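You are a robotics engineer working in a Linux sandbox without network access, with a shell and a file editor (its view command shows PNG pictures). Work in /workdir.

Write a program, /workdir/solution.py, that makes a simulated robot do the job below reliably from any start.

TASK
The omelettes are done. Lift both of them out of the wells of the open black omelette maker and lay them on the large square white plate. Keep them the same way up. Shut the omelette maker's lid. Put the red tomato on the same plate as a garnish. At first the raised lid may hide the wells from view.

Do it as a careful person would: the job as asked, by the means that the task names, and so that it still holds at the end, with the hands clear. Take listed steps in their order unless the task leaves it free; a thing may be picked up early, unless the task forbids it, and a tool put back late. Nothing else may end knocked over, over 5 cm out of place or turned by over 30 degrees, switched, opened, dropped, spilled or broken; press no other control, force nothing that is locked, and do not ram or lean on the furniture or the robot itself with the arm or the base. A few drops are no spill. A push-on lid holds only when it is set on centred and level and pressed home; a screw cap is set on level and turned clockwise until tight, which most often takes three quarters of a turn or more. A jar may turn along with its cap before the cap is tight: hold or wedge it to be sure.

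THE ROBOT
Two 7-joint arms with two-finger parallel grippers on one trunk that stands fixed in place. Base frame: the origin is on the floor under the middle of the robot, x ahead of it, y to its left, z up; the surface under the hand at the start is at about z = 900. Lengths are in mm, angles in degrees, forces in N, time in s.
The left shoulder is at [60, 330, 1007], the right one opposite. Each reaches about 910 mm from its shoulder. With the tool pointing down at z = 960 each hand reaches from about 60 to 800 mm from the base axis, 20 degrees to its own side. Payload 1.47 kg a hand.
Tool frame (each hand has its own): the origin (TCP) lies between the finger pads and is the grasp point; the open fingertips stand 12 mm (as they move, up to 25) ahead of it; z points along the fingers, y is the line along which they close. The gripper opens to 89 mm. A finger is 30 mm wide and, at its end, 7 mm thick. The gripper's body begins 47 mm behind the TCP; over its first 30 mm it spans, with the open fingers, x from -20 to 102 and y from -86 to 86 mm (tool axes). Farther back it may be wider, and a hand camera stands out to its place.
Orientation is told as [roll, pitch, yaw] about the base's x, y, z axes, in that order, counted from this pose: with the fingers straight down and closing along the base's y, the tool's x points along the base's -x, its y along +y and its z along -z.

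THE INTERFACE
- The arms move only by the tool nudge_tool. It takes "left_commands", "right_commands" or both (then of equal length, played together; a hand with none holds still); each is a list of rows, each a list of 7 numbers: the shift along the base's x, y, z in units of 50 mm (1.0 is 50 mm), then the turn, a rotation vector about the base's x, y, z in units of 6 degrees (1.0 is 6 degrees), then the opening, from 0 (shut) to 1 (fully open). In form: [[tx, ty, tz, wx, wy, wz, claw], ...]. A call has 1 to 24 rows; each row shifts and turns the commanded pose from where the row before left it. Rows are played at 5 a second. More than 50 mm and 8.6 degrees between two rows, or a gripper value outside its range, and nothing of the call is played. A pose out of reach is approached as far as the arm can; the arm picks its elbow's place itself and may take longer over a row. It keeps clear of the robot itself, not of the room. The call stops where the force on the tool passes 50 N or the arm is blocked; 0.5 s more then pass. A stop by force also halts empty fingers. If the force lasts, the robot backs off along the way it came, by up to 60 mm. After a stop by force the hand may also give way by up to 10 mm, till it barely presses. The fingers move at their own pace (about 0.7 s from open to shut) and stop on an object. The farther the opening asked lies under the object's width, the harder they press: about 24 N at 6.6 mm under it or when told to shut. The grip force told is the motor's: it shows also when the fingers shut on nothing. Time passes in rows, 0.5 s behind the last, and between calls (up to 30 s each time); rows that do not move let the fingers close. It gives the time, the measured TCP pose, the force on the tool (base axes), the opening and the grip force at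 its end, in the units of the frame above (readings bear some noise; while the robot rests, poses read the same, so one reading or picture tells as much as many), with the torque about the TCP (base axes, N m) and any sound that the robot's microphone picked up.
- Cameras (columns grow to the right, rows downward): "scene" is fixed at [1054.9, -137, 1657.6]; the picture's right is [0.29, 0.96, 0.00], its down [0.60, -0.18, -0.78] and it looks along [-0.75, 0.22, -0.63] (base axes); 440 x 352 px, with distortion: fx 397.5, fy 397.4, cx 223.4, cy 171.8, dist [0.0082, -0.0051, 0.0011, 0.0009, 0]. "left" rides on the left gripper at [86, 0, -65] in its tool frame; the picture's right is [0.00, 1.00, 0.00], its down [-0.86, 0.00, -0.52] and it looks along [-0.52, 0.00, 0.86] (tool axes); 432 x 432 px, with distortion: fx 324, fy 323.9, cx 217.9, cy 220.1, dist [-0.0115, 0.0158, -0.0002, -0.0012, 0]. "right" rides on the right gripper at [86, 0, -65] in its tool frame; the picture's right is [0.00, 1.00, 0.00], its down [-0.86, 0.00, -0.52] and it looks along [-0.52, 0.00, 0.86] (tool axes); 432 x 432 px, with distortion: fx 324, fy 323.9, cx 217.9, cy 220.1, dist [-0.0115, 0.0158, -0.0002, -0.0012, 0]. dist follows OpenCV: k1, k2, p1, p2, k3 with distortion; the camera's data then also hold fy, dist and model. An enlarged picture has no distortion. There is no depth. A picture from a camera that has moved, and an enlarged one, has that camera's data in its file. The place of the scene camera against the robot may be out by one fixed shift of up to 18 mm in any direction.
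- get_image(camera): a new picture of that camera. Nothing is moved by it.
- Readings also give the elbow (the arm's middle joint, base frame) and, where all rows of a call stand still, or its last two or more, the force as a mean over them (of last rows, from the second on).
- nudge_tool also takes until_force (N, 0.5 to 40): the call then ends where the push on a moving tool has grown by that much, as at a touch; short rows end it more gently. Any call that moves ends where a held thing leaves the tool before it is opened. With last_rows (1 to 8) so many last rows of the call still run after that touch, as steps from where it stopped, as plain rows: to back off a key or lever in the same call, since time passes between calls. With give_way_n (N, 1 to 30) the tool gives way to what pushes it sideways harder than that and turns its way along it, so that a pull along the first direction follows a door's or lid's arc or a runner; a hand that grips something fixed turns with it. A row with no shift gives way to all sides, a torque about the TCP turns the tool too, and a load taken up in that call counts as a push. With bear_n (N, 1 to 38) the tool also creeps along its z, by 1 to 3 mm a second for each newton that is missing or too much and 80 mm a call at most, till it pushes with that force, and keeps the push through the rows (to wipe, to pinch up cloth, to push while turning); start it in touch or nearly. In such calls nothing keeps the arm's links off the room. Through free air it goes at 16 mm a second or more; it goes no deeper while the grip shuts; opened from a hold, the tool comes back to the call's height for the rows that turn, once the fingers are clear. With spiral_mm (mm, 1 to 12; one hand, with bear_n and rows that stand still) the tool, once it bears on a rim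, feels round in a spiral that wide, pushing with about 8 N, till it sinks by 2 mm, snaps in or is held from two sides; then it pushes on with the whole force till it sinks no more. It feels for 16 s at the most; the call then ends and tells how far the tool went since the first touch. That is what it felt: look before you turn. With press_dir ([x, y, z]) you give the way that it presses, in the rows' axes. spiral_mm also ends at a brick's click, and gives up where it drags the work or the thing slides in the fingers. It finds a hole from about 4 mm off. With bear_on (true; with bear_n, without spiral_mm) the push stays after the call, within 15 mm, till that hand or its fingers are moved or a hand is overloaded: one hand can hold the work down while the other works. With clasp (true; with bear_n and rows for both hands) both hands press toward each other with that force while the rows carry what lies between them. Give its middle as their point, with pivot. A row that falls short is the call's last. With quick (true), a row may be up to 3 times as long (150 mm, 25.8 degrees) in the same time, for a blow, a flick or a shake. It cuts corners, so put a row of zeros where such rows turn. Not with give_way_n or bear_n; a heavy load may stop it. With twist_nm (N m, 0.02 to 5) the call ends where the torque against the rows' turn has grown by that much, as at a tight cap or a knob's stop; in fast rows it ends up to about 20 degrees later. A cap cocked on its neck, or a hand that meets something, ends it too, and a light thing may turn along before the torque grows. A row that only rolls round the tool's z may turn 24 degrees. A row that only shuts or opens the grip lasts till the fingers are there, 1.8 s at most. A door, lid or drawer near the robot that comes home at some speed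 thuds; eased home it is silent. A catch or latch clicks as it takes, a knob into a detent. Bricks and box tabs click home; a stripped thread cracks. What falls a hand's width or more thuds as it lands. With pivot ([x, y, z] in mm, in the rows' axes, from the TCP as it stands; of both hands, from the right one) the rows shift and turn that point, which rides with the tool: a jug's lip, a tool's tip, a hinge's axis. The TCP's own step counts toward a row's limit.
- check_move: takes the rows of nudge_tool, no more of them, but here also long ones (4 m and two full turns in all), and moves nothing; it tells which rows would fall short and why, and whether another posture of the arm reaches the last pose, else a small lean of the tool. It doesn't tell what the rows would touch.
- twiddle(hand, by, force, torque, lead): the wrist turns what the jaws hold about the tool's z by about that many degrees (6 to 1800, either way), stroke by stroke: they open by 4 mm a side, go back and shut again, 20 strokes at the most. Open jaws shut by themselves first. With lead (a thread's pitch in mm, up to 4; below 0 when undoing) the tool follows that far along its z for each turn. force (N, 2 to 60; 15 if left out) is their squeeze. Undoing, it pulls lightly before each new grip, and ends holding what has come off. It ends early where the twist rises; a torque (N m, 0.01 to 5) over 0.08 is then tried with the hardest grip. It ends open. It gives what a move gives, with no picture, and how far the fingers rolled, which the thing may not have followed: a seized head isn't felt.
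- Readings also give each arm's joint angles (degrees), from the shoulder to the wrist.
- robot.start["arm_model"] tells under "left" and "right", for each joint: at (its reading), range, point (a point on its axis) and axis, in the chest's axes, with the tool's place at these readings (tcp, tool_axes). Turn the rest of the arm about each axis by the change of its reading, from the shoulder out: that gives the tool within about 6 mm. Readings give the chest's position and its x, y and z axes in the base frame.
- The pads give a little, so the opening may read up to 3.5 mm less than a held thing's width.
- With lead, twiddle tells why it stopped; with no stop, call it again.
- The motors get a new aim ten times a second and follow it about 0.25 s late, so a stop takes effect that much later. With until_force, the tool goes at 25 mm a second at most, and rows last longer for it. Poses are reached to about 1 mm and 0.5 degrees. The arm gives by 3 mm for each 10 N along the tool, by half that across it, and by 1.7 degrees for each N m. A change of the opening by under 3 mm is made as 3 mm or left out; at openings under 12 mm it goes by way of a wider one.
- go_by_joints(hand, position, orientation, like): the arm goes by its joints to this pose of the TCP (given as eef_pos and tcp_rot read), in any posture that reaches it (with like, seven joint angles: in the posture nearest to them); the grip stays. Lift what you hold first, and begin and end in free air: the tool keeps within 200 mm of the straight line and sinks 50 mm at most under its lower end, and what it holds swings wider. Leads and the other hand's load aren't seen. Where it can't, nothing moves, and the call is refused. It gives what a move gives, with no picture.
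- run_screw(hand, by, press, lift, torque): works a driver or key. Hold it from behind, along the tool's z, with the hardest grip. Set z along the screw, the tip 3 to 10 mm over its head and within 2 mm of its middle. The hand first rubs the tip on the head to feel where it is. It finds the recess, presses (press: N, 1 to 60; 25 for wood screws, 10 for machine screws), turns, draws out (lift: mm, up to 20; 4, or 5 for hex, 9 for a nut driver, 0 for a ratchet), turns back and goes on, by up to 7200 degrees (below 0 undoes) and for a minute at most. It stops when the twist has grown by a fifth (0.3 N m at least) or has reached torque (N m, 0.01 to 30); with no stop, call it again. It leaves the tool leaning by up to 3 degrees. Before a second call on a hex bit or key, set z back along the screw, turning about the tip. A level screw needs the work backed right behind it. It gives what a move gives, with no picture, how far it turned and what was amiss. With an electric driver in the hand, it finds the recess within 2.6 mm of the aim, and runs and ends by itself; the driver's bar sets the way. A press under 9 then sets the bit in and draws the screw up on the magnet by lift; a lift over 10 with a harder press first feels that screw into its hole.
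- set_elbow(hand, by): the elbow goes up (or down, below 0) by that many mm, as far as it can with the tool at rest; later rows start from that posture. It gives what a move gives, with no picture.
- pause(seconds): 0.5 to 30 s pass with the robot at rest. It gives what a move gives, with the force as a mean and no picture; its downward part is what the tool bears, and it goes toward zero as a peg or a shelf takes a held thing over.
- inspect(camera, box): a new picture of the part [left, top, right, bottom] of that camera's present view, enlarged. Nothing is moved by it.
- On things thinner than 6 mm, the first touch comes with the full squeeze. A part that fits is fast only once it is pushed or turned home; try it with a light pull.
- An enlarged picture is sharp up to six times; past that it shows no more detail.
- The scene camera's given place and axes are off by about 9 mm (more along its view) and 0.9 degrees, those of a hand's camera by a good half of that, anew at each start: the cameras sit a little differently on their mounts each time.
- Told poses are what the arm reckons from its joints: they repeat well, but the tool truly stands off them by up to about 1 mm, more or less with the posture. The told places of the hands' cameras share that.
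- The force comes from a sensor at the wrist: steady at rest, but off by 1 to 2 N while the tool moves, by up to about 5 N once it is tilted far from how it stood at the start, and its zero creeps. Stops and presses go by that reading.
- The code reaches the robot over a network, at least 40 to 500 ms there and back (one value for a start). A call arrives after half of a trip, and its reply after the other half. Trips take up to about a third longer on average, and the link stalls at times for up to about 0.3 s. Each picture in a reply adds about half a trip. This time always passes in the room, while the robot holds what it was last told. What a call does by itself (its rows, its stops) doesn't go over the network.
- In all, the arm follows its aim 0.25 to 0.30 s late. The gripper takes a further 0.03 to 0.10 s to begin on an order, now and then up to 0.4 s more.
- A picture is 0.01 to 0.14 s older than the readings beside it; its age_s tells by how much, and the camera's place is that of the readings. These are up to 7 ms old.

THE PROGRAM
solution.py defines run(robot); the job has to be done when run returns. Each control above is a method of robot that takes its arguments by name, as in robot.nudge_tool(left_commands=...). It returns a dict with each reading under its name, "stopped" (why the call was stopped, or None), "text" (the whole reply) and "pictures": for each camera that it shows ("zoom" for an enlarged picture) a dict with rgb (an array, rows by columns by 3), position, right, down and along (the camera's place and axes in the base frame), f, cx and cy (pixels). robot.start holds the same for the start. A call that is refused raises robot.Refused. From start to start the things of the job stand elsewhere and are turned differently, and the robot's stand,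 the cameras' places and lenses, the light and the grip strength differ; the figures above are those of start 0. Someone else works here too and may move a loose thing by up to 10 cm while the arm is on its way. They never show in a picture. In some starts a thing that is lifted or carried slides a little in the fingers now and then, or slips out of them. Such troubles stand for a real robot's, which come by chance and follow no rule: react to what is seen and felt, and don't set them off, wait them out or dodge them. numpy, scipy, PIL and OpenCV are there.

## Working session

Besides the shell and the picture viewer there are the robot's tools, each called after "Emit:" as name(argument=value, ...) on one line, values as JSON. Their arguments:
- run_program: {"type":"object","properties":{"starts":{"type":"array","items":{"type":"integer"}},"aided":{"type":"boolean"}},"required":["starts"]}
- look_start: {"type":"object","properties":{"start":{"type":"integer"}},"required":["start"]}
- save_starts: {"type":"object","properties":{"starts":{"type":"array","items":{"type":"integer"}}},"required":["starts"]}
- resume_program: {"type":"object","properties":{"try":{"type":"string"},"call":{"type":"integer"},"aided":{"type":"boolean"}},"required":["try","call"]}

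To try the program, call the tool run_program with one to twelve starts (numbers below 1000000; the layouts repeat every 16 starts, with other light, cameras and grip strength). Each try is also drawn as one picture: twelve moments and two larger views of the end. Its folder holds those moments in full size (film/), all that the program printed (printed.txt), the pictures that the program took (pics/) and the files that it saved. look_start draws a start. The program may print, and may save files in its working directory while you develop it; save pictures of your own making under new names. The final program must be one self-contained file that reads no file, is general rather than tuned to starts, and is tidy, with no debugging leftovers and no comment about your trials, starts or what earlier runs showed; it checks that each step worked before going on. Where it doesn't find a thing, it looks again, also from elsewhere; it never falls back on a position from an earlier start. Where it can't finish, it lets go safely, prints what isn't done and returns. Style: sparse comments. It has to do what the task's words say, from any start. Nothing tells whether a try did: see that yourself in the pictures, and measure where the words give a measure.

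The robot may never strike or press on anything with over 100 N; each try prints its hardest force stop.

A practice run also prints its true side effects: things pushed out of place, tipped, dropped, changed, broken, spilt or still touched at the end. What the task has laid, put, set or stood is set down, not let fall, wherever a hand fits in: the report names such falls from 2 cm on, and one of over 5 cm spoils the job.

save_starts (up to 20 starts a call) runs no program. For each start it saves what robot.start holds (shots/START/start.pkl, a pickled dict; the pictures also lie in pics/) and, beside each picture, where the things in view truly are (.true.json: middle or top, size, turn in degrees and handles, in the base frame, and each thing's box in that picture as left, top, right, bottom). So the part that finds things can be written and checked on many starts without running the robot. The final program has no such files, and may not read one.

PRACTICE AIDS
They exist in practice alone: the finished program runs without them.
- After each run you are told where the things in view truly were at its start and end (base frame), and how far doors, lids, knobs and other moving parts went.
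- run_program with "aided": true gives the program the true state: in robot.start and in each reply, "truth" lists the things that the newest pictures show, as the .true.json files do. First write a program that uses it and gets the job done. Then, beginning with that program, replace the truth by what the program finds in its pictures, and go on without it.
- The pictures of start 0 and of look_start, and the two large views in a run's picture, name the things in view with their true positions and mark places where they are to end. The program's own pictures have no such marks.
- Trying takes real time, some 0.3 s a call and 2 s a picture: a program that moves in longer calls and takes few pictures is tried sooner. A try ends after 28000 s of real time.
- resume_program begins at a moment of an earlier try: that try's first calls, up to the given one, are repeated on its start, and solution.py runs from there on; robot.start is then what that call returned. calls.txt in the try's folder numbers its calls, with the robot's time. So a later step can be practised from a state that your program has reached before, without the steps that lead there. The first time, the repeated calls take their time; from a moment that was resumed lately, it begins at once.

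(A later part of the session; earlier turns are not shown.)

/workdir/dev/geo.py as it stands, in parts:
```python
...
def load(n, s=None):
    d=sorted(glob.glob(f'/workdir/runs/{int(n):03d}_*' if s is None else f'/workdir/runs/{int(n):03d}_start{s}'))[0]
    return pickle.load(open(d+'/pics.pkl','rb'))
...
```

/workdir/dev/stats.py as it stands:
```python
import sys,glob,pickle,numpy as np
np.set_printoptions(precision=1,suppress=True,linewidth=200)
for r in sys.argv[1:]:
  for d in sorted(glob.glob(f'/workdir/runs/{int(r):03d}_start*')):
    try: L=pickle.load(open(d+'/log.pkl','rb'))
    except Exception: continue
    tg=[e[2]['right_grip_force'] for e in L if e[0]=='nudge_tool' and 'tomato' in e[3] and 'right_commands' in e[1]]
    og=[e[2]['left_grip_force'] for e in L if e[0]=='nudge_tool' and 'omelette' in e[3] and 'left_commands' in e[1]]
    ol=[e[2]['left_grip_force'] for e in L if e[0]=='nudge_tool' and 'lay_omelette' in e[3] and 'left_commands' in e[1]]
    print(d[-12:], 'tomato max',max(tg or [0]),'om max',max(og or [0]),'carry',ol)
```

Emit:
run_program(starts=[55,56,57,58,59,60,61,62,63,64,65,66])

```text
start 55: the program ran to its end; ended at 187 s after 110 calls; force stops 0; side effects: none; picture: runs/031_start55/film.png
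truly, at the start (base frame, mm): omelette middle [625.0, 62.0, 948.0]; square dinner plate middle [501.0, -135.0, 915.0], turned 87.0 degrees; omelette middle [648.0, 162.0, 948.0]; omelette maker lid middle [539.0, 133.0, 1038.0], turned to 99.0 degrees (shut 0.0, open 99.0); tomato middle [417.0, -303.0, 934.0]; omelette maker switch middle [519.0, 138.0, 1032.0], turned to -11.0 degrees (shut -11.0, open 11.0); spinach leaf middle [596.0, -277.0, 979.0], turned -167.0 degrees; spinach leaf middle [609.0, -284.0, 975.0], turned -8.0 degrees; spinach leaf middle [604.0, -303.0, 968.0], turned -20.0 degrees; spinach leaf middle [614.0, -285.0, 970.0], turned -38.0 degrees; spinach leaf middle [603.0, -279.0, 954.0], turned 68.0 degrees; spinach leaf middle [621.0, -315.0, 984.0], turned 131.0 degrees; spinach leaf middle [645.0, -279.0, 988.0], turned -95.0 degrees; spinach leaf middle [628.0, -253.0, 958.0], turned -119.0 degrees; spinach leaf middle [638.0, -289.0, 978.0], turned -87.0 degrees; spinach leaf middle [648.0, -259.0, 971.0], turned 100.0 degrees
truly, at the end (base frame, mm): omelette middle [519.0, -169.0, 919.0]; square dinner plate middle [501.0, -134.0, 915.0], turned 87.0 degrees; omelette middle [517.0, -97.0, 920.0]; omelette maker lid middle [655.0, 109.0, 970.0], turned to -0.0 degrees (shut 0.0, open 99.0); tomato middle [455.0, -131.0, 942.0]; omelette maker switch middle [653.0, 109.0, 991.0], turned to -11.0 degrees (shut -11.0, open 11.0); small whisk middle [477.0, -479.0, 982.0], turned 91.0 degrees; parsley bunch middle [616.0, 343.0, 962.0], turned 90.0 degrees; measuring jug middle [496.0, -465.0, 941.0], turned -112.0 degrees; leaf-shaped mat middle [595.0, 308.0, 901.0], its own corners [[811.0, 150.0, 902.0], [746.0, 391.0,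 901.0], [505.0, 495.0, 901.0], [474.0, 143.0, 901.0]], 100% lying open; omelette maker cord middle [523.0, 427.0, 917.0]; spinach leaf middle [596.0, -277.0, 979.0], turned -167.0 degrees; omelette maker middle [672.0, 105.0, 932.0], turned 78.0 degrees; spinach leaf middle [621.0, -315.0, 984.0], turned 131.0 degrees; spinach leaf middle [604.0, -303.0, 968.0], turned -20.0 degrees; spinach leaf middle [609.0, -284.0, 975.0], turned -8.0 degrees
truly, parts that move: omelette maker lid turns from 0 (shut) to 99 (open) degrees: 99 at the start, -0 to 99 on the way, -0 at the end; omelette maker switch turns from -11 (shut) to 11 (open) degrees: -11 at the start, -11 to -11 on the way, -11 at the end
73 ['jaws', 'lower_lid'] heard : thud
Both omelettes and the tomato are on the plate, and the lid is shut.

start 56: the program ran to its end; ended at 195 s after 112 calls; force stops 0; side effects: none; picture: runs/031_start56/film.png
truly, at the start (base frame, mm): omelette middle [575.0, 112.0, 948.0]; square dinner plate middle [450.0, -86.0, 915.0], turned 87.0 degrees; omelette middle [598.0, 212.0, 948.0]; omelette maker lid middle [489.0, 183.0, 1038.0], turned to 99.0 degrees (shut 0.0, open 99.0); tomato middle [363.0, -259.0, 934.0]; omelette maker switch middle [469.0, 188.0, 1032.0], turned to -11.0 degrees (shut -11.0, open 11.0); spinach leaf middle [546.0, -227.0, 979.0], turned -167.0 degrees; spinach leaf middle [559.0, -234.0, 975.0], turned -8.0 degrees; spinach leaf middle [564.0, -235.0, 970.0], turned -38.0 degrees; spinach leaf middle [553.0, -229.0, 954.0], turned 68.0 degrees; spinach leaf middle [554.0, -253.0, 968.0], turned -20.0 degrees; spinach leaf middle [578.0, -203.0, 958.0], turned -119.0 degrees; spinach leaf middle [595.0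, -229.0, 988.0], turned -95.0 degrees; spinach leaf middle [571.0, -265.0, 984.0], turned 131.0 degrees; spinach leaf middle [598.0, -194.0, 967.0], turned -65.0 degrees; spinach leaf middle [598.0, -209.0, 971.0], turned 100.0 degrees
truly, at the end (base frame, mm): omelette middle [468.0, -123.0, 919.0]; square dinner plate middle [450.0, -86.0, 915.0], turned 87.0 degrees; omelette middle [470.0, -50.0, 920.0]; omelette maker lid middle [607.0, 158.0, 970.0], turned to -0.0 degrees (shut 0.0, open 99.0); tomato middle [405.0, -84.0, 942.0]; omelette maker switch middle [605.0, 158.0, 991.0], turned to -11.0 degrees (shut -11.0, open 11.0); small whisk middle [427.0, -429.0, 982.0], turned 91.0 degrees; parsley bunch middle [566.0, 392.0, 962.0], turned 90.0 degrees; measuring jug middle [446.0, -415.0, 941.0], turned -112.0 degrees; leaf-shaped mat middle [546.0, 358.0, 901.0], its own corners [[761.0, 200.0, 902.0], [696.0, 441.0, 901.0], [455.0, 544.0, 901.0], [425.0, 192.0, 901.0]], 100% lying open; omelette maker cord middle [473.0, 476.0, 917.0]; omelette maker middle [623.0, 154.0, 932.0], turned 78.0 degrees; spinach leaf middle [546.0, -227.0, 979.0], turned -167.0 degrees; spinach leaf middle [571.0, -265.0, 984.0], turned 131.0 degrees; spinach leaf middle [554.0, -253.0, 968.0], turned -20.0 degrees; spinach leaf middle [559.0, -234.0, 975.0], turned -8.0 degrees
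truly, parts that move: omelette maker lid turns from 0 (shut) to 99 (open) degrees: 99 at the start, -0 to 99 on the way, -0 at the end; omelette maker switch turns from -11 (shut) to 11 (open) degrees: -11 at the start, -11 to -11 on the way, -11 at the end
75 ['jaws', 'lower_lid'] heard : thud
Both omelettes and the tomato are on the plate, and the lid is shut.

start 57: the program ran to its end; ended at 188 s after 114 calls; force stops 0; side effects: none; picture: runs/031_start57/film.png
truly, at the start (base frame, mm): omelette middle [575.0, 112.0, 948.0]; square dinner plate middle [446.0, -84.0, 915.0], turned 89.0 degrees; omelette middle [598.0, 212.0, 948.0]; omelette maker lid middle [489.0, 184.0, 1038.0], turned to 99.0 degrees (shut 0.0, open 99.0); tomato middle [353.0, -263.0, 934.0]; omelette maker switch middle [469.0, 188.0, 1032.0], turned to -11.0 degrees (shut -11.0, open 11.0); spinach leaf middle [546.0, -227.0, 979.0], turned -167.0 degrees; spinach leaf middle [559.0, -234.0, 975.0], turned -8.0 degrees; omelette maker middle [620.0, 154.0, 933.0], turned 77.0 degrees; spinach leaf middle [564.0, -235.0, 970.0], turned -38.0 degrees; spinach leaf middle [553.0, -229.0, 954.0], turned 68.0 degrees; spinach leaf middle [554.0, -253.0, 968.0], turned -20.0 degrees; spinach leaf middle [571.0, -265.0, 984.0], turned 131.0 degrees; spinach leaf middle [578.0, -203.0, 958.0], turned -119.0 degrees; spinach leaf middle [595.0, -229.0, 988.0], turned -95.0 degrees; parsley bunch middle [565.0, 393.0, 962.0], turned 90.0 degrees
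truly, at the end (base frame, mm): omelette middle [462.0, -114.0, 919.0]; square dinner plate middle [447.0, -82.0, 915.0], turned 89.0 degrees; omelette middle [461.0, -39.0, 921.0]; omelette maker lid middle [605.0, 159.0, 970.0], turned to -0.0 degrees (shut 0.0, open 99.0); tomato middle [398.0, -75.0, 942.0]; omelette maker switch middle [603.0, 160.0, 991.0], turned to -11.0 degrees (shut -11.0, open 11.0); parsley bunch middle [565.0, 393.0, 962.0], turned 90.0 degrees; small whisk middle [427.0, -429.0, 982.0], turned 91.0 degrees; leaf-shaped mat middle [545.0, 358.0, 901.0], its own corners [[761.0, 200.0, 902.0], [696.0, 441.0, 901.0], [455.0, 545.0, 901.0], [424.0, 193.0, 901.0]], 100% lying open; omelette maker cord middle [473.0, 478.0, 917.0]; omelette maker middle [622.0, 155.0, 932.0], turned 77.0 degrees; measuring jug middle [447.0, -415.0, 941.0], turned -112.0 degrees; spinach leaf middle [546.0, -227.0, 979.0], turned -167.0 degrees; spinach leaf middle [571.0, -265.0, 984.0], turned 131.0 degrees; spinach leaf middle [554.0, -253.0, 968.0], turned -20.0 degrees; spinach leaf middle [559.0, -234.0, 975.0], turned -8.0 degrees
truly, parts that move: omelette maker lid turns from 0 (shut) to 99 (open) degrees: 99 at the start, -0 to 99 on the way, -0 at the end; omelette maker switch turns from -11 (shut) to 11 (open) degrees: -11 at the start, -11 to -11 on the way, -11 at the end
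77 ['jaws', 'lower_lid'] heard : thud
Both omelettes and the tomato are on the plate, and the lid is shut.

start 58: the program ran to its end; ended at 265 s after 135 calls; force stops 0; side effects: none; picture: runs/031_start58/film.png
truly, at the start (base frame, mm): omelette middle [625.0, 112.0, 948.0]; square dinner plate middle [496.0, -84.0, 915.0], turned 89.0 degrees; omelette middle [648.0, 212.0, 948.0]; omelette maker lid middle [539.0, 183.0, 1038.0], turned to 99.0 degrees (shut 0.0, open 99.0); tomato middle [449.0, -275.0, 934.0]; omelette maker switch middle [519.0, 188.0, 1032.0], turned to -11.0 degrees (shut -11.0, open 11.0); spinach leaf middle [596.0, -227.0, 979.0], turned -167.0 degrees; spinach leaf middle [609.0, -234.0, 975.0], turned -8.0 degrees; omelette maker middle [670.0, 154.0, 933.0], turned 77.0 degrees; spinach leaf middle [604.0, -253.0, 968.0], turned -20.0 degrees; spinach leaf middle [603.0, -229.0, 954.0], turned 68.0 degrees; spinach leaf middle [614.0, -235.0, 970.0], turned -38.0 degrees
truly, at the end (base frame, mm): omelette middle [511.0, -122.0, 919.0]; square dinner plate middle [496.0, -84.0, 915.0], turned 89.0 degrees; omelette middle [510.0, -49.0, 919.0]; omelette maker lid middle [655.0, 159.0, 970.0], turned to -0.0 degrees (shut 0.0, open 99.0); tomato middle [448.0, -90.0, 942.0]; omelette maker switch middle [653.0, 160.0, 991.0], turned to -11.0 degrees (shut -11.0, open 11.0); small whisk middle [477.0, -429.0, 982.0], turned 91.0 degrees; parsley bunch middle [616.0, 393.0, 962.0], turned 90.0 degrees; measuring jug middle [496.0, -415.0, 941.0], turned -112.0 degrees; leaf-shaped mat middle [596.0, 358.0, 901.0], its own corners [[811.0, 200.0, 902.0], [746.0, 441.0, 901.0], [505.0, 544.0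, 901.0], [475.0, 193.0, 901.0]], 100% lying open; omelette maker cord middle [522.0, 477.0, 917.0]; omelette maker middle [672.0, 156.0, 932.0], turned 79.0 degrees; spinach leaf middle [596.0, -227.0, 979.0], turned -167.0 degrees; spinach leaf middle [621.0, -265.0, 984.0], turned 131.0 degrees; spinach leaf middle [604.0, -253.0, 968.0], turned -20.0 degrees; spinach leaf middle [609.0, -234.0, 975.0], turned -8.0 degrees
truly, parts that move: omelette maker lid turns from 0 (shut) to 99 (open) degrees: 99 at the start, -0 to 99 on the way, -0 at the end; omelette maker switch turns from -11 (shut) to 11 (open) degrees: -11 at the start, -11 to -11 on the way, -11 at the end
75 ['jaws', 'lower_lid'] heard : thud
103 ['lay_tomato', 'garnish'] stopped in row 4 (right hand): the held thing left the tool; the commanded pose is now the
Both omelettes and the tomato are on the plate, and the lid is shut.

start 59: the program ran to its end; ended at 201 s after 117 calls; force stops 0; side effects: none; picture: runs/031_start59/film.png
truly, at the start (base frame, mm): omelette middle [525.0, 162.0, 948.0]; square dinner plate middle [396.0, -34.0, 915.0], turned 89.0 degrees; omelette middle [548.0, 262.0, 948.0]; omelette maker lid middle [439.0, 233.0, 1038.0], turned to 99.0 degrees (shut 0.0, open 99.0); tomato middle [518.0, -374.0, 934.0]; small whisk middle [377.0, -379.0, 982.0], turned 91.0 degrees; measuring jug middle [396.0, -365.0, 941.0], turned -112.0 degrees; omelette maker switch middle [419.0, 238.0, 1032.0], turned to -11.0 degrees (shut -11.0, open 11.0); spinach leaf middle [521.0, -215.0, 984.0], turned 131.0 degrees; spinach leaf middle [496.0, -177.0, 979.0], turned -167.0 degrees; spinach leaf middle [504.0, -203.0, 968.0], turned -20.0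 degrees; spinach leaf middle [532.0, -244.0, 970.0], turned 97.0 degrees; spinach leaf middle [539.0, -227.0, 977.0], turned 142.0 degrees; spinach leaf middle [516.0, -230.0, 958.0], turned 164.0 degrees; spinach leaf middle [509.0, -184.0, 975.0], turned -8.0 degrees; spinach leaf middle [555.0, -231.0, 984.0], turned 132.0 degrees
truly, at the end (base frame, mm): omelette middle [414.0, -66.0, 919.0]; square dinner plate middle [396.0, -34.0, 915.0], turned 89.0 degrees; omelette middle [411.0, 5.0, 920.0]; omelette maker lid middle [554.0, 210.0, 970.0], turned to -0.0 degrees (shut 0.0, open 99.0); tomato middle [351.0, -29.0, 942.0]; omelette maker switch middle [552.0, 210.0, 991.0], turned to -11.0 degrees (shut -11.0, open 11.0); small whisk middle [377.0, -379.0, 982.0], turned 91.0 degrees; parsley bunch middle [516.0, 443.0, 962.0], turned 90.0 degrees; leaf-shaped mat middle [495.0, 408.0, 901.0], its own corners [[711.0, 250.0, 902.0], [646.0, 491.0, 901.0], [405.0, 595.0, 901.0], [374.0, 243.0, 901.0]], 100% lying open; measuring jug middle [396.0, -365.0, 941.0], turned -112.0 degrees; omelette maker cord middle [422.0, 527.0, 917.0]; omelette maker middle [571.0, 206.0, 932.0], turned 78.0 degrees; spinach leaf middle [496.0, -177.0, 979.0], turned -167.0 degrees; spinach leaf middle [521.0, -215.0, 984.0], turned 131.0 degrees; spinach leaf middle [504.0, -203.0, 968.0], turned -20.0 degrees; spinach leaf middle [509.0, -184.0, 975.0], turned -8.0 degrees
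truly, parts that move: omelette maker lid turns from 0 (shut) to 99 (open) degrees: 99 at the start, -0 to 99 on the way, -0 at the end; omelette maker switch turns from -11 (shut) to 11 (open) degrees: -11 at the start, -11 to -11 on the way, -11 at the end
78 ['jaws', 'lower_lid'] heard : thud
Both omelettes and the tomato are on the plate, and the lid is shut.

start 60: the program ran to its end; ended at 185 s after 110 calls; force stops 0; side effects: none; picture: runs/031_start60/film.png
truly, at the start (base frame, mm): omelette middle [575.0, 162.0, 948.0]; square dinner plate middle [446.0, -34.0, 915.0], turned 89.0 degrees; omelette middle [598.0, 262.0, 948.0]; omelette maker lid middle [489.0, 234.0, 1038.0], turned to 99.0 degrees (shut 0.0, open 99.0); tomato middle [359.0, -222.0, 934.0]; omelette maker switch middle [469.0, 238.0, 1032.0], turned to -11.0 degrees (shut -11.0, open 11.0); spinach leaf middle [546.0, -177.0, 979.0], turned -167.0 degrees; spinach leaf middle [559.0, -184.0, 975.0], turned -8.0 degrees; spinach leaf middle [554.0, -203.0, 968.0], turned -20.0 degrees; spinach leaf middle [571.0, -215.0, 984.0], turned 131.0 degrees; spinach leaf middle [553.0, -179.0, 954.0], turned 68.0 degrees; spinach leaf middle [595.0, -179.0, 988.0], turned -95.0 degrees; spinach leaf middle [588.0, -189.0, 978.0], turned -87.0 degrees; spinach leaf middle [578.0, -153.0, 958.0], turned -119.0 degrees; spinach leaf middle [599.0, -159.0, 971.0], turned 100.0 degrees; spinach leaf middle [606.0, -156.0, 975.0], turned 150.0 degrees
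truly, at the end (base frame, mm): omelette middle [463.0, -71.0, 919.0]; square dinner plate middle [446.0, -34.0, 915.0], turned 89.0 degrees; omelette middle [462.0, 2.0, 920.0]; omelette maker lid middle [604.0, 210.0, 970.0], turned to -0.0 degrees (shut 0.0, open 99.0); tomato middle [399.0, -33.0, 942.0]; omelette maker switch middle [602.0, 211.0, 991.0], turned to -11.0 degrees (shut -11.0, open 11.0); small whisk middle [427.0, -379.0, 982.0], turned 91.0 degrees; parsley bunch middle [565.0, 443.0, 962.0], turned 90.0 degrees; leaf-shaped mat middle [545.0, 408.0, 901.0], its own corners [[761.0, 250.0, 902.0], [696.0, 491.0, 901.0], [455.0, 595.0, 901.0], [424.0, 243.0, 901.0]], 100% lying open; measuring jug middle [447.0, -365.0, 941.0], turned -112.0 degrees; omelette maker cord middle [472.0, 528.0, 917.0]; omelette maker middle [621.0, 206.0, 932.0], turned 78.0 degrees; spinach leaf middle [546.0, -177.0, 979.0], turned -167.0 degrees; spinach leaf middle [571.0, -215.0, 984.0], turned 131.0 degrees; spinach leaf middle [554.0, -203.0, 968.0], turned -20.0 degrees; spinach leaf middle [559.0, -184.0, 975.0], turned -8.0 degrees
truly, parts that move: omelette maker lid turns from 0 (shut) to 99 (open) degrees: 99 at the start, -0 to 99 on the way, -0 at the end; omelette maker switch turns from -11 (shut) to 11 (open) degrees: -11 at the start, -11 to -11 on the way, -11 at the end
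75 ['jaws', 'lower_lid'] heard : thud
Both omelettes and the tomato are on the plate, and the lid is shut.

start 61: the program ran to its end; ended at 221 s after 112 calls; force stops 0; side effects: none; picture: runs/031_start61/film.png
truly, at the start (base frame, mm): omelette middle [625.0, 162.0, 948.0]; square dinner plate middle [496.0, -34.0, 915.0], turned 89.0 degrees; omelette middle [648.0, 262.0, 948.0]; omelette maker lid middle [539.0, 234.0, 1038.0], turned to 99.0 degrees (shut 0.0, open 99.0); tomato middle [425.0, -215.0, 934.0]; spinach leaf middle [596.0, -177.0, 979.0], turned -167.0 degrees; omelette maker switch middle [519.0, 238.0, 1032.0], turned to -11.0 degrees (shut -11.0, open 11.0); spinach leaf middle [609.0, -184.0, 975.0], turned -8.0 degrees; spinach leaf middle [614.0, -185.0, 970.0], turned -38.0 degrees; spinach leaf middle [603.0, -179.0, 954.0], turned 68.0 degrees; spinach leaf middle [604.0, -203.0, 968.0], turned -20.0 degrees; spinach leaf middle [621.0, -215.0, 984.0], turned 131.0 degrees; spinach leaf middle [645.0, -179.0, 988.0], turned -95.0 degrees; spinach leaf middle [628.0, -153.0, 958.0], turned -119.0 degrees; spinach leaf middle [638.0, -189.0, 978.0], turned -87.0 degrees; spinach leaf middle [649.0, -159.0, 971.0], turned 100.0 degrees
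truly, at the end (base frame, mm): omelette middle [513.0, -68.0, 919.0]; square dinner plate middle [496.0, -34.0, 915.0], turned 89.0 degrees; omelette middle [513.0, 3.0, 920.0]; omelette maker lid middle [655.0, 208.0, 970.0], turned to -0.0 degrees (shut 0.0, open 99.0); tomato middle [449.0, -30.0, 942.0]; omelette maker switch middle [653.0, 209.0, 991.0], turned to -11.0 degrees (shut -11.0, open 11.0); parsley bunch middle [615.0, 443.0, 962.0], turned 90.0 degrees; small whisk middle [477.0, -379.0, 982.0], turned 91.0 degrees; leaf-shaped mat middle [595.0, 408.0, 901.0], its own corners [[811.0, 250.0, 902.0], [746.0, 491.0, 901.0], [505.0, 595.0, 901.0], [474.0, 243.0, 901.0]], 100% lying open; omelette maker cord middle [522.0, 526.0, 917.0]; omelette maker middle [672.0, 204.0, 932.0], turned 79.0 degrees; measuring jug middle [497.0, -365.0, 941.0], turned -112.0 degrees; spinach leaf middle [596.0, -177.0, 979.0], turned -167.0 degrees; spinach leaf middle [621.0, -215.0, 984.0], turned 131.0 degrees; spinach leaf middle [604.0, -203.0, 968.0], turned -20.0 degrees; spinach leaf middle [609.0, -184.0, 975.0], turned -8.0 degrees
truly, parts that move: omelette maker lid turns from 0 (shut) to 99 (open) degrees: 99 at the start, -0 to 99 on the way, -0 at the end; omelette maker switch turns from -11 (shut) to 11 (open) degrees: -11 at the start, -11 to -11 on the way, -11 at the end
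76 ['jaws', 'lower_lid'] heard : thud
Both omelettes and the tomato are on the plate, and the lid is shut.

start 62: the program ran to its end; ended at 186 s after 110 calls; force stops 0; side effects: none; picture: runs/031_start62/film.png
truly, at the start (base frame, mm): omelette middle [575.0, 162.0, 948.0]; square dinner plate middle [450.0, -36.0, 915.0], turned 87.0 degrees; omelette middle [598.0, 262.0, 948.0]; omelette maker lid middle [489.0, 234.0, 1038.0], turned to 99.0 degrees (shut 0.0, open 99.0); tomato middle [372.0, -207.0, 934.0]; omelette maker switch middle [469.0, 238.0, 1032.0], turned to -11.0 degrees (shut -11.0, open 11.0); spinach leaf middle [546.0, -177.0, 979.0], turned -167.0 degrees; spinach leaf middle [559.0, -184.0, 975.0], turned -8.0 degrees; spinach leaf middle [564.0, -185.0, 970.0], turned -38.0 degrees; spinach leaf middle [554.0, -203.0, 968.0], turned -20.0 degrees; spinach leaf middle [571.0, -215.0, 984.0], turned 131.0 degrees; spinach leaf middle [553.0, -179.0, 954.0], turned 68.0 degrees; spinach leaf middle [595.0, -179.0, 988.0], turned -95.0 degrees; spinach leaf middle [578.0, -153.0, 958.0], turned -119.0 degrees; spinach leaf middle [588.0, -189.0, 978.0], turned -87.0 degrees; spinach leaf middle [599.0, -159.0, 971.0], turned 100.0 degrees
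truly, at the end (base frame, mm): omelette middle [468.0, -72.0, 919.0]; square dinner plate middle [450.0, -35.0, 915.0], turned 87.0 degrees; omelette middle [469.0, -1.0, 920.0]; omelette maker lid middle [604.0, 209.0, 970.0], turned to -0.0 degrees (shut 0.0, open 99.0); tomato middle [404.0, -34.0, 942.0]; omelette maker switch middle [602.0, 210.0, 991.0], turned to -11.0 degrees (shut -11.0, open 11.0); small whisk middle [427.0, -379.0, 982.0], turned 91.0 degrees; parsley bunch middle [565.0, 443.0, 962.0], turned 90.0 degrees; measuring jug middle [447.0, -365.0, 941.0], turned -112.0 degrees; leaf-shaped mat middle [545.0, 408.0, 901.0], its own corners [[761.0, 250.0, 902.0], [696.0, 491.0, 901.0], [455.0, 595.0, 901.0], [424.0, 243.0, 901.0]], 100% lying open; omelette maker cord middle [472.0, 527.0, 917.0]; omelette maker middle [621.0, 205.0, 932.0], turned 78.0 degrees; spinach leaf middle [546.0, -177.0, 979.0], turned -167.0 degrees; spinach leaf middle [571.0, -215.0, 984.0], turned 131.0 degrees; spinach leaf middle [554.0, -203.0, 968.0], turned -20.0 degrees; spinach leaf middle [559.0, -184.0, 975.0], turned -8.0 degrees
truly, parts that move: omelette maker lid turns from 0 (shut) to 99 (open) degrees: 99 at the start, -0 to 99 on the way, -0 at the end; omelette maker switch turns from -11 (shut) to 11 (open) degrees: -11 at the start, -11 to -11 on the way, -11 at the end
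73 ['jaws', 'lower_lid'] heard : thud
Both omelettes and the tomato are on the plate, and the lid is shut.

start 63: the program ran to its end; ended at 202 s after 110 calls; force stops 0; side effects: none; picture: runs/031_start63/film.png
truly, at the start (base frame, mm): omelette middle [575.0, 112.0, 948.0]; square dinner plate middle [445.0, -85.0, 915.0], turned 89.0 degrees; omelette middle [598.0, 212.0, 948.0]; omelette maker lid middle [489.0, 184.0, 1038.0], turned to 99.0 degrees (shut 0.0, open 99.0); tomato middle [370.0, -290.0, 934.0]; omelette maker switch middle [469.0, 188.0, 1032.0], turned to -11.0 degrees (shut -11.0, open 11.0); spinach leaf middle [546.0, -227.0, 979.0], turned -167.0 degrees; parsley bunch middle [565.0, 393.0, 962.0], turned 90.0 degrees; omelette maker middle [620.0, 154.0, 933.0], turned 77.0 degrees; spinach leaf middle [559.0, -234.0, 975.0], turned -8.0 degrees; spinach leaf middle [564.0, -235.0, 970.0], turned -38.0 degrees; spinach leaf middle [554.0, -253.0, 968.0], turned -20.0 degrees; spinach leaf middle [571.0, -265.0, 984.0], turned 131.0 degrees; spinach leaf middle [553.0, -229.0, 954.0], turned 68.0 degrees; spinach leaf middle [595.0, -229.0, 988.0], turned -95.0 degrees; spinach leaf middle [578.0, -203.0, 958.0], turned -119.0 degrees
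truly, at the end (base frame, mm): omelette middle [459.0, -123.0, 919.0]; square dinner plate middle [445.0, -85.0, 915.0], turned 89.0 degrees; omelette middle [460.0, -48.0, 920.0]; omelette maker lid middle [603.0, 160.0, 970.0], turned to -0.0 degrees (shut 0.0, open 99.0); tomato middle [399.0, -90.0, 942.0]; omelette maker switch middle [601.0, 160.0, 991.0], turned to -11.0 degrees (shut -11.0, open 11.0); small whisk middle [427.0, -429.0, 982.0], turned 91.0 degrees; parsley bunch middle [565.0, 393.0, 962.0], turned 90.0 degrees; leaf-shaped mat middle [545.0, 358.0, 901.0], its own corners [[761.0, 200.0, 902.0], [696.0, 441.0, 901.0], [455.0, 545.0, 901.0], [424.0, 193.0, 901.0]], 100% lying open; measuring jug middle [447.0, -415.0, 941.0], turned -112.0 degrees; omelette maker cord middle [472.0, 478.0, 917.0]; omelette maker middle [620.0, 156.0, 932.0], turned 78.0 degrees; spinach leaf middle [546.0, -227.0, 979.0], turned -167.0 degrees; spinach leaf middle [571.0, -265.0, 984.0], turned 131.0 degrees; spinach leaf middle [554.0, -253.0, 968.0], turned -20.0 degrees; spinach leaf middle [559.0, -234.0, 975.0], turned -8.0 degrees
truly, parts that move: omelette maker lid turns from 0 (shut) to 99 (open) degrees: 99 at the start, -0 to 99 on the way, -0 at the end; omelette maker switch turns from -11 (shut) to 11 (open) degrees: -11 at the start, -11 to -11 on the way, -11 at the end
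73 ['jaws', 'lower_lid'] heard : thud
Both omelettes and the tomato are on the plate, and the lid is shut.

start 64: the program ran to its end; ended at 202 s after 113 calls; force stops 0; side effects: none; picture: runs/031_start64/film.png
truly, at the start (base frame, mm): omelette middle [575.0, 162.0, 948.0]; square dinner plate middle [445.0, -34.0, 915.0], turned 89.0 degrees; omelette middle [598.0, 262.0, 948.0]; omelette maker lid middle [489.0, 234.0, 1038.0], turned to 99.0 degrees (shut 0.0, open 99.0); tomato middle [389.0, -233.0, 934.0]; omelette maker switch middle [469.0, 238.0, 1032.0], turned to -11.0 degrees (shut -11.0, open 11.0); spinach leaf middle [546.0, -177.0, 979.0], turned -167.0 degrees; spinach leaf middle [559.0, -184.0, 975.0], turned -8.0 degrees; spinach leaf middle [554.0, -203.0, 968.0], turned -20.0 degrees; spinach leaf middle [564.0, -185.0, 970.0], turned -38.0 degrees; spinach leaf middle [571.0, -215.0, 984.0], turned 131.0 degrees; spinach leaf middle [553.0, -179.0, 954.0], turned 68.0 degrees; spinach leaf middle [595.0, -179.0, 988.0], turned -95.0 degrees; spinach leaf middle [578.0, -153.0, 958.0], turned -119.0 degrees; spinach leaf middle [588.0, -189.0, 978.0], turned -87.0 degrees; spinach leaf middle [599.0, -159.0, 971.0], turned 100.0 degrees
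truly, at the end (base frame, mm): omelette middle [462.0, -75.0, 919.0]; square dinner plate middle [446.0, -35.0, 915.0], turned 89.0 degrees; omelette middle [462.0, -3.0, 919.0]; omelette maker lid middle [604.0, 208.0, 970.0], turned to -0.0 degrees (shut 0.0, open 99.0); tomato middle [400.0, -45.0, 942.0]; omelette maker switch middle [602.0, 209.0, 991.0], turned to -11.0 degrees (shut -11.0, open 11.0); small whisk middle [427.0, -379.0, 982.0], turned 91.0 degrees; parsley bunch middle [565.0, 443.0, 962.0], turned 90.0 degrees; measuring jug middle [447.0, -365.0, 941.0], turned -112.0 degrees; leaf-shaped mat middle [545.0, 408.0, 901.0], its own corners [[761.0, 250.0, 902.0], [696.0, 491.0, 901.0], [455.0, 595.0, 901.0], [424.0, 243.0, 901.0]], 100% lying open; omelette maker cord middle [472.0, 528.0, 917.0]; omelette maker middle [621.0, 204.0, 932.0], turned 77.0 degrees; spinach leaf middle [546.0, -177.0, 979.0], turned -167.0 degrees; spinach leaf middle [571.0, -215.0, 984.0], turned 131.0 degrees; spinach leaf middle [554.0, -203.0, 968.0], turned -20.0 degrees; spinach leaf middle [559.0, -184.0, 975.0], turned -8.0 degrees
truly, parts that move: omelette maker lid turns from 0 (shut) to 99 (open) degrees: 99 at the start, -0 to 99 on the way, -0 at the end; omelette maker switch turns from -11 (shut) to 11 (open) degrees: -11 at the start, -11 to -11 on the way, -11 at the end
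77 ['jaws', 'lower_lid'] heard : thud
Both omelettes and the tomato are on the plate, and the lid is shut.

start 65: the program ran to its end; ended at 190 s after 110 calls; force stops 0; side effects: none; picture: runs/031_start65/film.png
truly, at the start (base frame, mm): omelette middle [575.0, 112.0, 948.0]; square dinner plate middle [446.0, -84.0, 915.0], turned 89.0 degrees; omelette middle [598.0, 212.0, 948.0]; omelette maker lid middle [489.0, 184.0, 1038.0], turned to 99.0 degrees (shut 0.0, open 99.0); tomato middle [387.0, -262.0, 934.0]; omelette maker switch middle [469.0, 188.0, 1032.0], turned to -11.0 degrees (shut -11.0, open 11.0); spinach leaf middle [546.0, -227.0, 979.0], turned -167.0 degrees; spinach leaf middle [559.0, -234.0, 975.0], turned -8.0 degrees; omelette maker middle [620.0, 154.0, 933.0], turned 77.0 degrees; spinach leaf middle [564.0, -235.0, 970.0], turned -38.0 degrees; spinach leaf middle [553.0, -229.0, 954.0], turned 68.0 degrees; spinach leaf middle [554.0, -253.0, 968.0], turned -20.0 degrees; spinach leaf middle [571.0, -265.0, 984.0], turned 131.0 degrees; spinach leaf middle [595.0, -229.0, 988.0], turned -95.0 degrees; spinach leaf middle [578.0, -203.0, 958.0], turned -119.0 degrees; parsley bunch middle [565.0, 393.0, 962.0], turned 90.0 degrees
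truly, at the end (base frame, mm): omelette middle [461.0, -122.0, 919.0]; square dinner plate middle [446.0, -84.0, 915.0], turned 89.0 degrees; omelette middle [461.0, -49.0, 919.0]; omelette maker lid middle [606.0, 161.0, 970.0], turned to -0.0 degrees (shut 0.0, open 99.0); tomato middle [396.0, -84.0, 942.0]; omelette maker switch middle [604.0, 161.0, 991.0], turned to -11.0 degrees (shut -11.0, open 11.0); small whisk middle [427.0, -429.0, 982.0], turned 91.0 degrees; parsley bunch middle [565.0, 393.0, 962.0], turned 90.0 degrees; measuring jug middle [447.0, -415.0, 941.0], turned -112.0 degrees; leaf-shaped mat middle [545.0, 358.0, 901.0], its own corners [[761.0, 200.0, 902.0], [696.0, 441.0, 901.0], [455.0, 545.0, 901.0], [424.0, 193.0, 901.0]], 100% lying open; omelette maker middle [623.0, 158.0, 932.0], turned 80.0 degrees; omelette maker cord middle [472.0, 476.0, 917.0]; spinach leaf middle [546.0, -227.0, 979.0], turned -167.0 degrees; spinach leaf middle [571.0, -265.0, 984.0], turned 131.0 degrees; spinach leaf middle [554.0, -253.0, 968.0], turned -20.0 degrees; spinach leaf middle [559.0, -234.0, 975.0], turned -8.0 degrees
truly, parts that move: omelette maker lid turns from 0 (shut) to 99 (open) degrees: 99 at the start, -0 to 99 on the way, -0 at the end; omelette maker switch turns from -11 (shut) to 11 (open) degrees: -11 at the start, -11 to -11 on the way, -11 at the end
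73 ['jaws', 'lower_lid'] heard : thud
Both omelettes and the tomato are on the plate, and the lid is shut.

start 66: the program ran to its end; ended at 222 s after 108 calls; force stops 0; side effects: none; picture: runs/031_start66/film.png
truly, at the start (base frame, mm): omelette middle [575.0, 112.0, 948.0]; square dinner plate middle [446.0, -84.0, 915.0], turned 89.0 degrees; omelette middle [598.0, 212.0, 948.0]; omelette maker lid middle [489.0, 184.0, 1038.0], turned to 99.0 degrees (shut 0.0, open 99.0); tomato middle [352.0, -271.0, 934.0]; omelette maker switch middle [469.0, 188.0, 1032.0], turned to -11.0 degrees (shut -11.0, open 11.0); spinach leaf middle [546.0, -227.0, 979.0], turned -167.0 degrees; spinach leaf middle [559.0, -234.0, 975.0], turned -8.0 degrees; spinach leaf middle [564.0, -235.0, 970.0], turned -38.0 degrees; spinach leaf middle [553.0, -229.0, 954.0], turned 68.0 degrees; spinach leaf middle [554.0, -253.0, 968.0], turned -20.0 degrees; spinach leaf middle [571.0, -265.0, 984.0], turned 131.0 degrees; spinach leaf middle [595.0, -229.0, 988.0], turned -95.0 degrees; spinach leaf middle [578.0, -203.0, 958.0], turned -119.0 degrees; spinach leaf middle [588.0, -239.0, 978.0], turned -87.0 degrees; spinach leaf middle [599.0, -209.0, 971.0], turned 100.0 degrees
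truly, at the end (base frame, mm): omelette middle [463.0, -123.0, 919.0]; square dinner plate middle [446.0, -84.0, 915.0], turned 89.0 degrees; omelette middle [462.0, -51.0, 919.0]; omelette maker lid middle [607.0, 159.0, 970.0], turned to -0.0 degrees (shut 0.0, open 99.0); tomato middle [399.0, -93.0, 942.0]; omelette maker switch middle [605.0, 159.0, 991.0], turned to -11.0 degrees (shut -11.0, open 11.0); small whisk middle [427.0, -429.0, 982.0], turned 91.0 degrees; parsley bunch middle [565.0, 393.0, 962.0], turned 90.0 degrees; leaf-shaped mat middle [545.0, 358.0, 901.0], its own corners [[761.0, 200.0, 902.0], [696.0, 441.0, 901.0], [455.0, 545.0, 901.0], [424.0, 193.0, 901.0]], 100% lying open; measuring jug middle [447.0, -415.0, 941.0], turned -112.0 degrees; omelette maker cord middle [473.0, 477.0, 917.0]; omelette maker middle [624.0, 155.0, 932.0], turned 78.0 degrees; spinach leaf middle [546.0, -227.0, 979.0], turned -167.0 degrees; spinach leaf middle [571.0, -265.0, 984.0], turned 131.0 degrees; spinach leaf middle [554.0, -253.0, 968.0], turned -20.0 degrees; spinach leaf middle [559.0, -234.0, 975.0], turned -8.0 degrees
truly, parts that move: omelette maker lid turns from 0 (shut) to 99 (open) degrees: 99 at the start, -0 to 99 on the way, -0 at the end; omelette maker switch turns from -11 (shut) to 11 (open) degrees: -11 at the start, -11 to -11 on the way, -11 at the end
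72 ['jaws', 'lower_lid'] heard : thud
Both omelettes and the tomato are on the plate, and the lid is shut.
```

```bash
cd /workdir; python dev/log.py 31:58 91 126 | grep -v get_image | cut -c1-130; python dev/stats.py 31; python - <<'E'
import glob,pickle,numpy as np
for d in sorted(glob.glob('/workdir/runs/031_start*')):
    L=pickle.load(open(d+'/log.pkl','rb'))
    out=[]
    for i,e in enumerate(L):
        if e[0]=='nudge_tool' and e[3].startswith('lay_tomato') and 'close_on' in L[i-1][3]:
            a,b=L[i-1][2],e[2]
            out.append(f"yaw {a['right_tcp_rot'][2]:.0f} z {a['right_eef_pos'][2]} w {a['right_width']} g {a['right_grip_force']} F {a['right_wrist_force']} -> w {b['right_width']} g {b['right_grip_force']} T {b['right_torque']}")
    print(d[-2:],' || '.join(out))
E
```

```text
91 187.2 r take_tomato<garnish [ 449.3 -275.9 1037.8] [ -0.   0. -75.] F [-0.1  0.3  0.2] w 88.8 g 0.0  
93 190.7 r take_tomato<garnish [ 449.1 -276.5  995.5] [  0.  -0. -75.] F [-0.2  0.2  0.5] w 88.8 g 0.1  
95 194.7 r take_tomato<garnish [ 449.2 -276.4  940.9] [  0.  -0. -75.] F [-0.1  0.   0.5] w 88.8 g 0.0  
96 196.0 r jaws<close_on_tomato [ 449.1 -276.5  941. ] [ -0.   0. -75.] F [-0.1 -0.1  0.4] w 76.0 g 0.0  
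97 197.7 r jaws<close_on_tomato [ 449.1 -276.5  941. ] [ -0.   0. -75.] F [-0.1 -0.1  0.4] w 72.8 g 0.0  
98 198.8 r jaws<close_on_tomato [ 449.1 -276.5  941. ] [ -0.   0. -75.] F [-0.1 -0.1  0.3] w 70.0 g 0.1  
99 199.9 r jaws<close_on_tomato [ 449.2 -276.4  941.1] [ -0.   0. -75.] F [-0.1 -0.1  0.4] w 66.8 g 0.4  
100 201.5 r jaws<close_on_tomato [ 449.2 -276.4  941.4] [ -0.   0. -75.] F [0.1 0.  1.2] w 64.8 g 2.7  
101 202.6 r jaws<close_on_tomato [ 449.1 -276.5  941.1] [ -0.   0. -75.] F [-0.2  0.   0.4] w 68.0 g 0.0  
102 203.9 r jaws<close_on_tomato [ 449.3 -276.5  941.6] [ -0.   0. -75.] F [0.2 0.2 1.5] w 64.0 g 5.4  
103 205.6 r lay_tomato<garnish [ 448.9 -276.4  985.6] [  0.   0. -75.] F [-0.4  0.2  0.3] w 62.0 g 0.0 nd): the held thing left th
104 206.9 r jaws<garnish [ 448.9 -276.4  985.7] [  0.   0. -75.] F [-0.1  0.2  0.1] w 80.0 g 0.1  
105 208.6 r travel<garnish [ 448.4 -276.3 1114.6] [  0.   0. -75.] F [0.  0.  0.2] w 80.0 g 0.1  
106 210.8 r travel<garnish [ 448.2 -276.6 1170.2] [   0.   -0. -120.] F [-0.5  0.1  0.2] w 80.0 g 0.0  
107 215.2 r travel<watch_plate [ 308.3 -276.6 1260. ] [15.  1. -5.] F [-0.2  0.   0.2] w 88.8 g 0.0  
109 217.7 r travel<take_tomato [ 397.1 -269.3 1200.4] [  0.   0. -25.] F [0.1 0.1 0.4] w 88.8 g 0.0  
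111 221.5 r travel<take_tomato [ 447.4 -269.2 1149. ] [  -0.   -0. -100.] F [-0.3  0.3  0.1] w 88.8 g 0.1  
113 224.0 r travel<take_tomato [ 447.6 -269.2 1115.3] [  0.   0. -75.] F [-0.1  0.2  0.2] w 88.8 g 0.0  
114 228.1 r take_tomato<garnish [ 447.4 -269.3 1038.7] [ -0.   0. -75.] F [-0.2  0.2  0.2] w 88.8 g 0.1  
116 231.6 r take_tomato<garnish [ 448.  -270.   995.3] [  0.  -0. -75.] F [-0.2  0.2  0.1] w 88.8 g 0.1  
118 235.6 r take_tomato<garnish [ 447.9 -270.   940.4] [  0.   0. -75.] F [-0.1  0.2  0.2] w 88.8 g 0.0  
119 236.9 r jaws<close_on_tomato [ 447.9 -269.9  940.4] [  0.   0. -75.] F [-0.1  0.2  0.2] w 76.0 g 0.1  
120 238.6 r jaws<close_on_tomato [ 447.9 -269.9  940.4] [  0.   0. -75.] F [-0.1  0.2  0.3] w 72.8 g 0.0  
121 240.3 r jaws<close_on_tomato [ 447.9 -269.9  940.4] [  0.   0. -75.] F [-0.1  0.2  0.4] w 70.0 g 0.1  
122 241.4 r jaws<close_on_tomato [ 447.9 -269.9  940.4] [  0.   0. -75.] F [-0.2  0.3  0.3] w 66.8 g 0.1  
123 243.0 r jaws<close_on_tomato [ 447.9 -269.9  940.7] [  0.   0. -75.] F [-0.2  0.2  1.1] w 64.8 g 3.1  
124 244.7 r jaws<close_on_tomato [ 447.9 -269.9  940.7] [  0.   0. -75.] F [-0.1  0.1  0.3] w 68.0 g 0.1  
125 245.9 r jaws<close_on_tomato [ 448.  -269.9  941.3] [  0.   0. -75.] F [-0.4  0.   1.6] w 64.0 g 5.8  
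126 247.7 r lay_tomato<garnish [ 447.6 -270.   985.3] [  0.   0. -75.] F [-0.2  0.2 -1.7] w 63.6 g 5.0  
/031_start55 tomato max 5.5 om max 4.0 carry [2.7, 2.5, 2.5, 3.3, 2.8, 2.6, 2.8]
/031_start56 tomato max 4.9 om max 3.9 carry [2.7, 2.4, 2.4, 2.5, 3.8, 3.7, 3.5]
/031_start57 tomato max 6.1 om max 4.7 carry [4.3, 3.7, 3.1, 2.7, 3.4, 3.3, 3.3]
/031_start58 tomato max 5.8 om max 4.1 carry [2.9, 3.0, 3.7, 2.9, 3.1, 2.6]
/031_start59 tomato max 5.3 om max 4.8 carry [3.2, 2.7, 2.5, 2.5, 3.0, 3.8, 4.1, 3.5]
/031_start60 tomato max 4.6 om max 4.2 carry [3.8, 3.8, 4.2, 2.4, 2.6, 2.9]
/031_start61 tomato max 4.3 om max 3.6 carry [2.8, 2.9, 3.4, 2.5, 2.4, 2.4, 2.3]
/031_start62 tomato max 20.1 om max 4.0 carry [2.6, 2.9, 3.4, 2.8, 2.5, 2.6]
/031_start63 tomato max 4.2 om max 3.9 carry [2.2, 3.1, 2.9, 2.2, 2.5, 2.4]
/031_start64 tomato max 6.1 om max 4.4 carry [3.4, 4.4, 3.6, 3.3, 2.9, 3.4]
/031_start65 tomato max 6.1 om max 3.6 carry [2.9, 2.9, 3.2, 2.3, 2.9, 3.4]
/031_start66 tomato max 4.5 om max 5.1 carry [3.1, 3.0, 3.5, 2.9, 2.9, 2.4]
55 yaw -150 z 940.7 w 64.0 g 5.5 F [0.2, -0.6, 1.4] -> w 63.6 g 4.8 T [0.0, -0.02, 0.0]
56 yaw -135 z 941.2 w 64.4 g 4.9 F [0.3, 0.1, 0.6] -> w 64.4 g 4.1 T [-0.02, 0.01, -0.01]
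57 yaw -90 z 941.2 w 64.1 g 5.6 F [0.3, -0.1, 0.4] -> w 63.6 g 6.1 T [0.0, 0.04, 0.0]
58 yaw -75 z 941.6 w 64.0 g 5.4 F [0.2, 0.2, 1.5] -> w 62.0 g 0.0 T [-0.04, -0.06, -0.01] || yaw -75 z 941.3 w 64.0 g 5.8 F [-0.4, 0.0, 1.6] -> w 63.6 g 5.0 T [-0.04, -0.03, -0.01]
59 yaw 165 z 940.8 w 65.1 g 4.7 F [0.4, 0.2, 0.0] -> w 65.1 g 3.8 T [0.0, 0.03, 0.01]
60 yaw -90 z 941.9 w 66.0 g 4.6 F [-0.4, 0.0, 0.9] -> w 66.0 g 3.9 T [-0.04, -0.05, 0.0]
61 yaw -165 z 940.1 w 64.4 g 4.3 F [0.2, -1.2, 1.5] -> w 64.1 g 3.7 T [0.09, 0.0, 0.0]
62 yaw -120 z 941.5 w 62.0 g 20.1 F [-1.0, 0.1, 4.4] -> w 65.3 g 5.0 T [0.01, 0.04, 0.01]
63 yaw -180 z 941.8 w 64.6 g 4.2 F [-0.2, -0.7, 1.3] -> w 64.6 g 3.3 T [0.04, -0.03, 0.0]
64 yaw -15 z 941.2 w 64.8 g 6.1 F [0.1, -0.6, 1.0] -> w 65.2 g 3.6 T [0.01, 0.02, -0.01]
65 yaw -75 z 941.4 w 64.8 g 6.1 F [0.5, -0.1, 1.6] -> w 64.3 g 5.8 T [0.04, -0.05, 0.0]
66 yaw -105 z 941.7 w 65.9 g 4.5 F [0.2, 0.0, 1.1] -> w 65.9 g 3.9 T [0.02, -0.03, -0.01]
```

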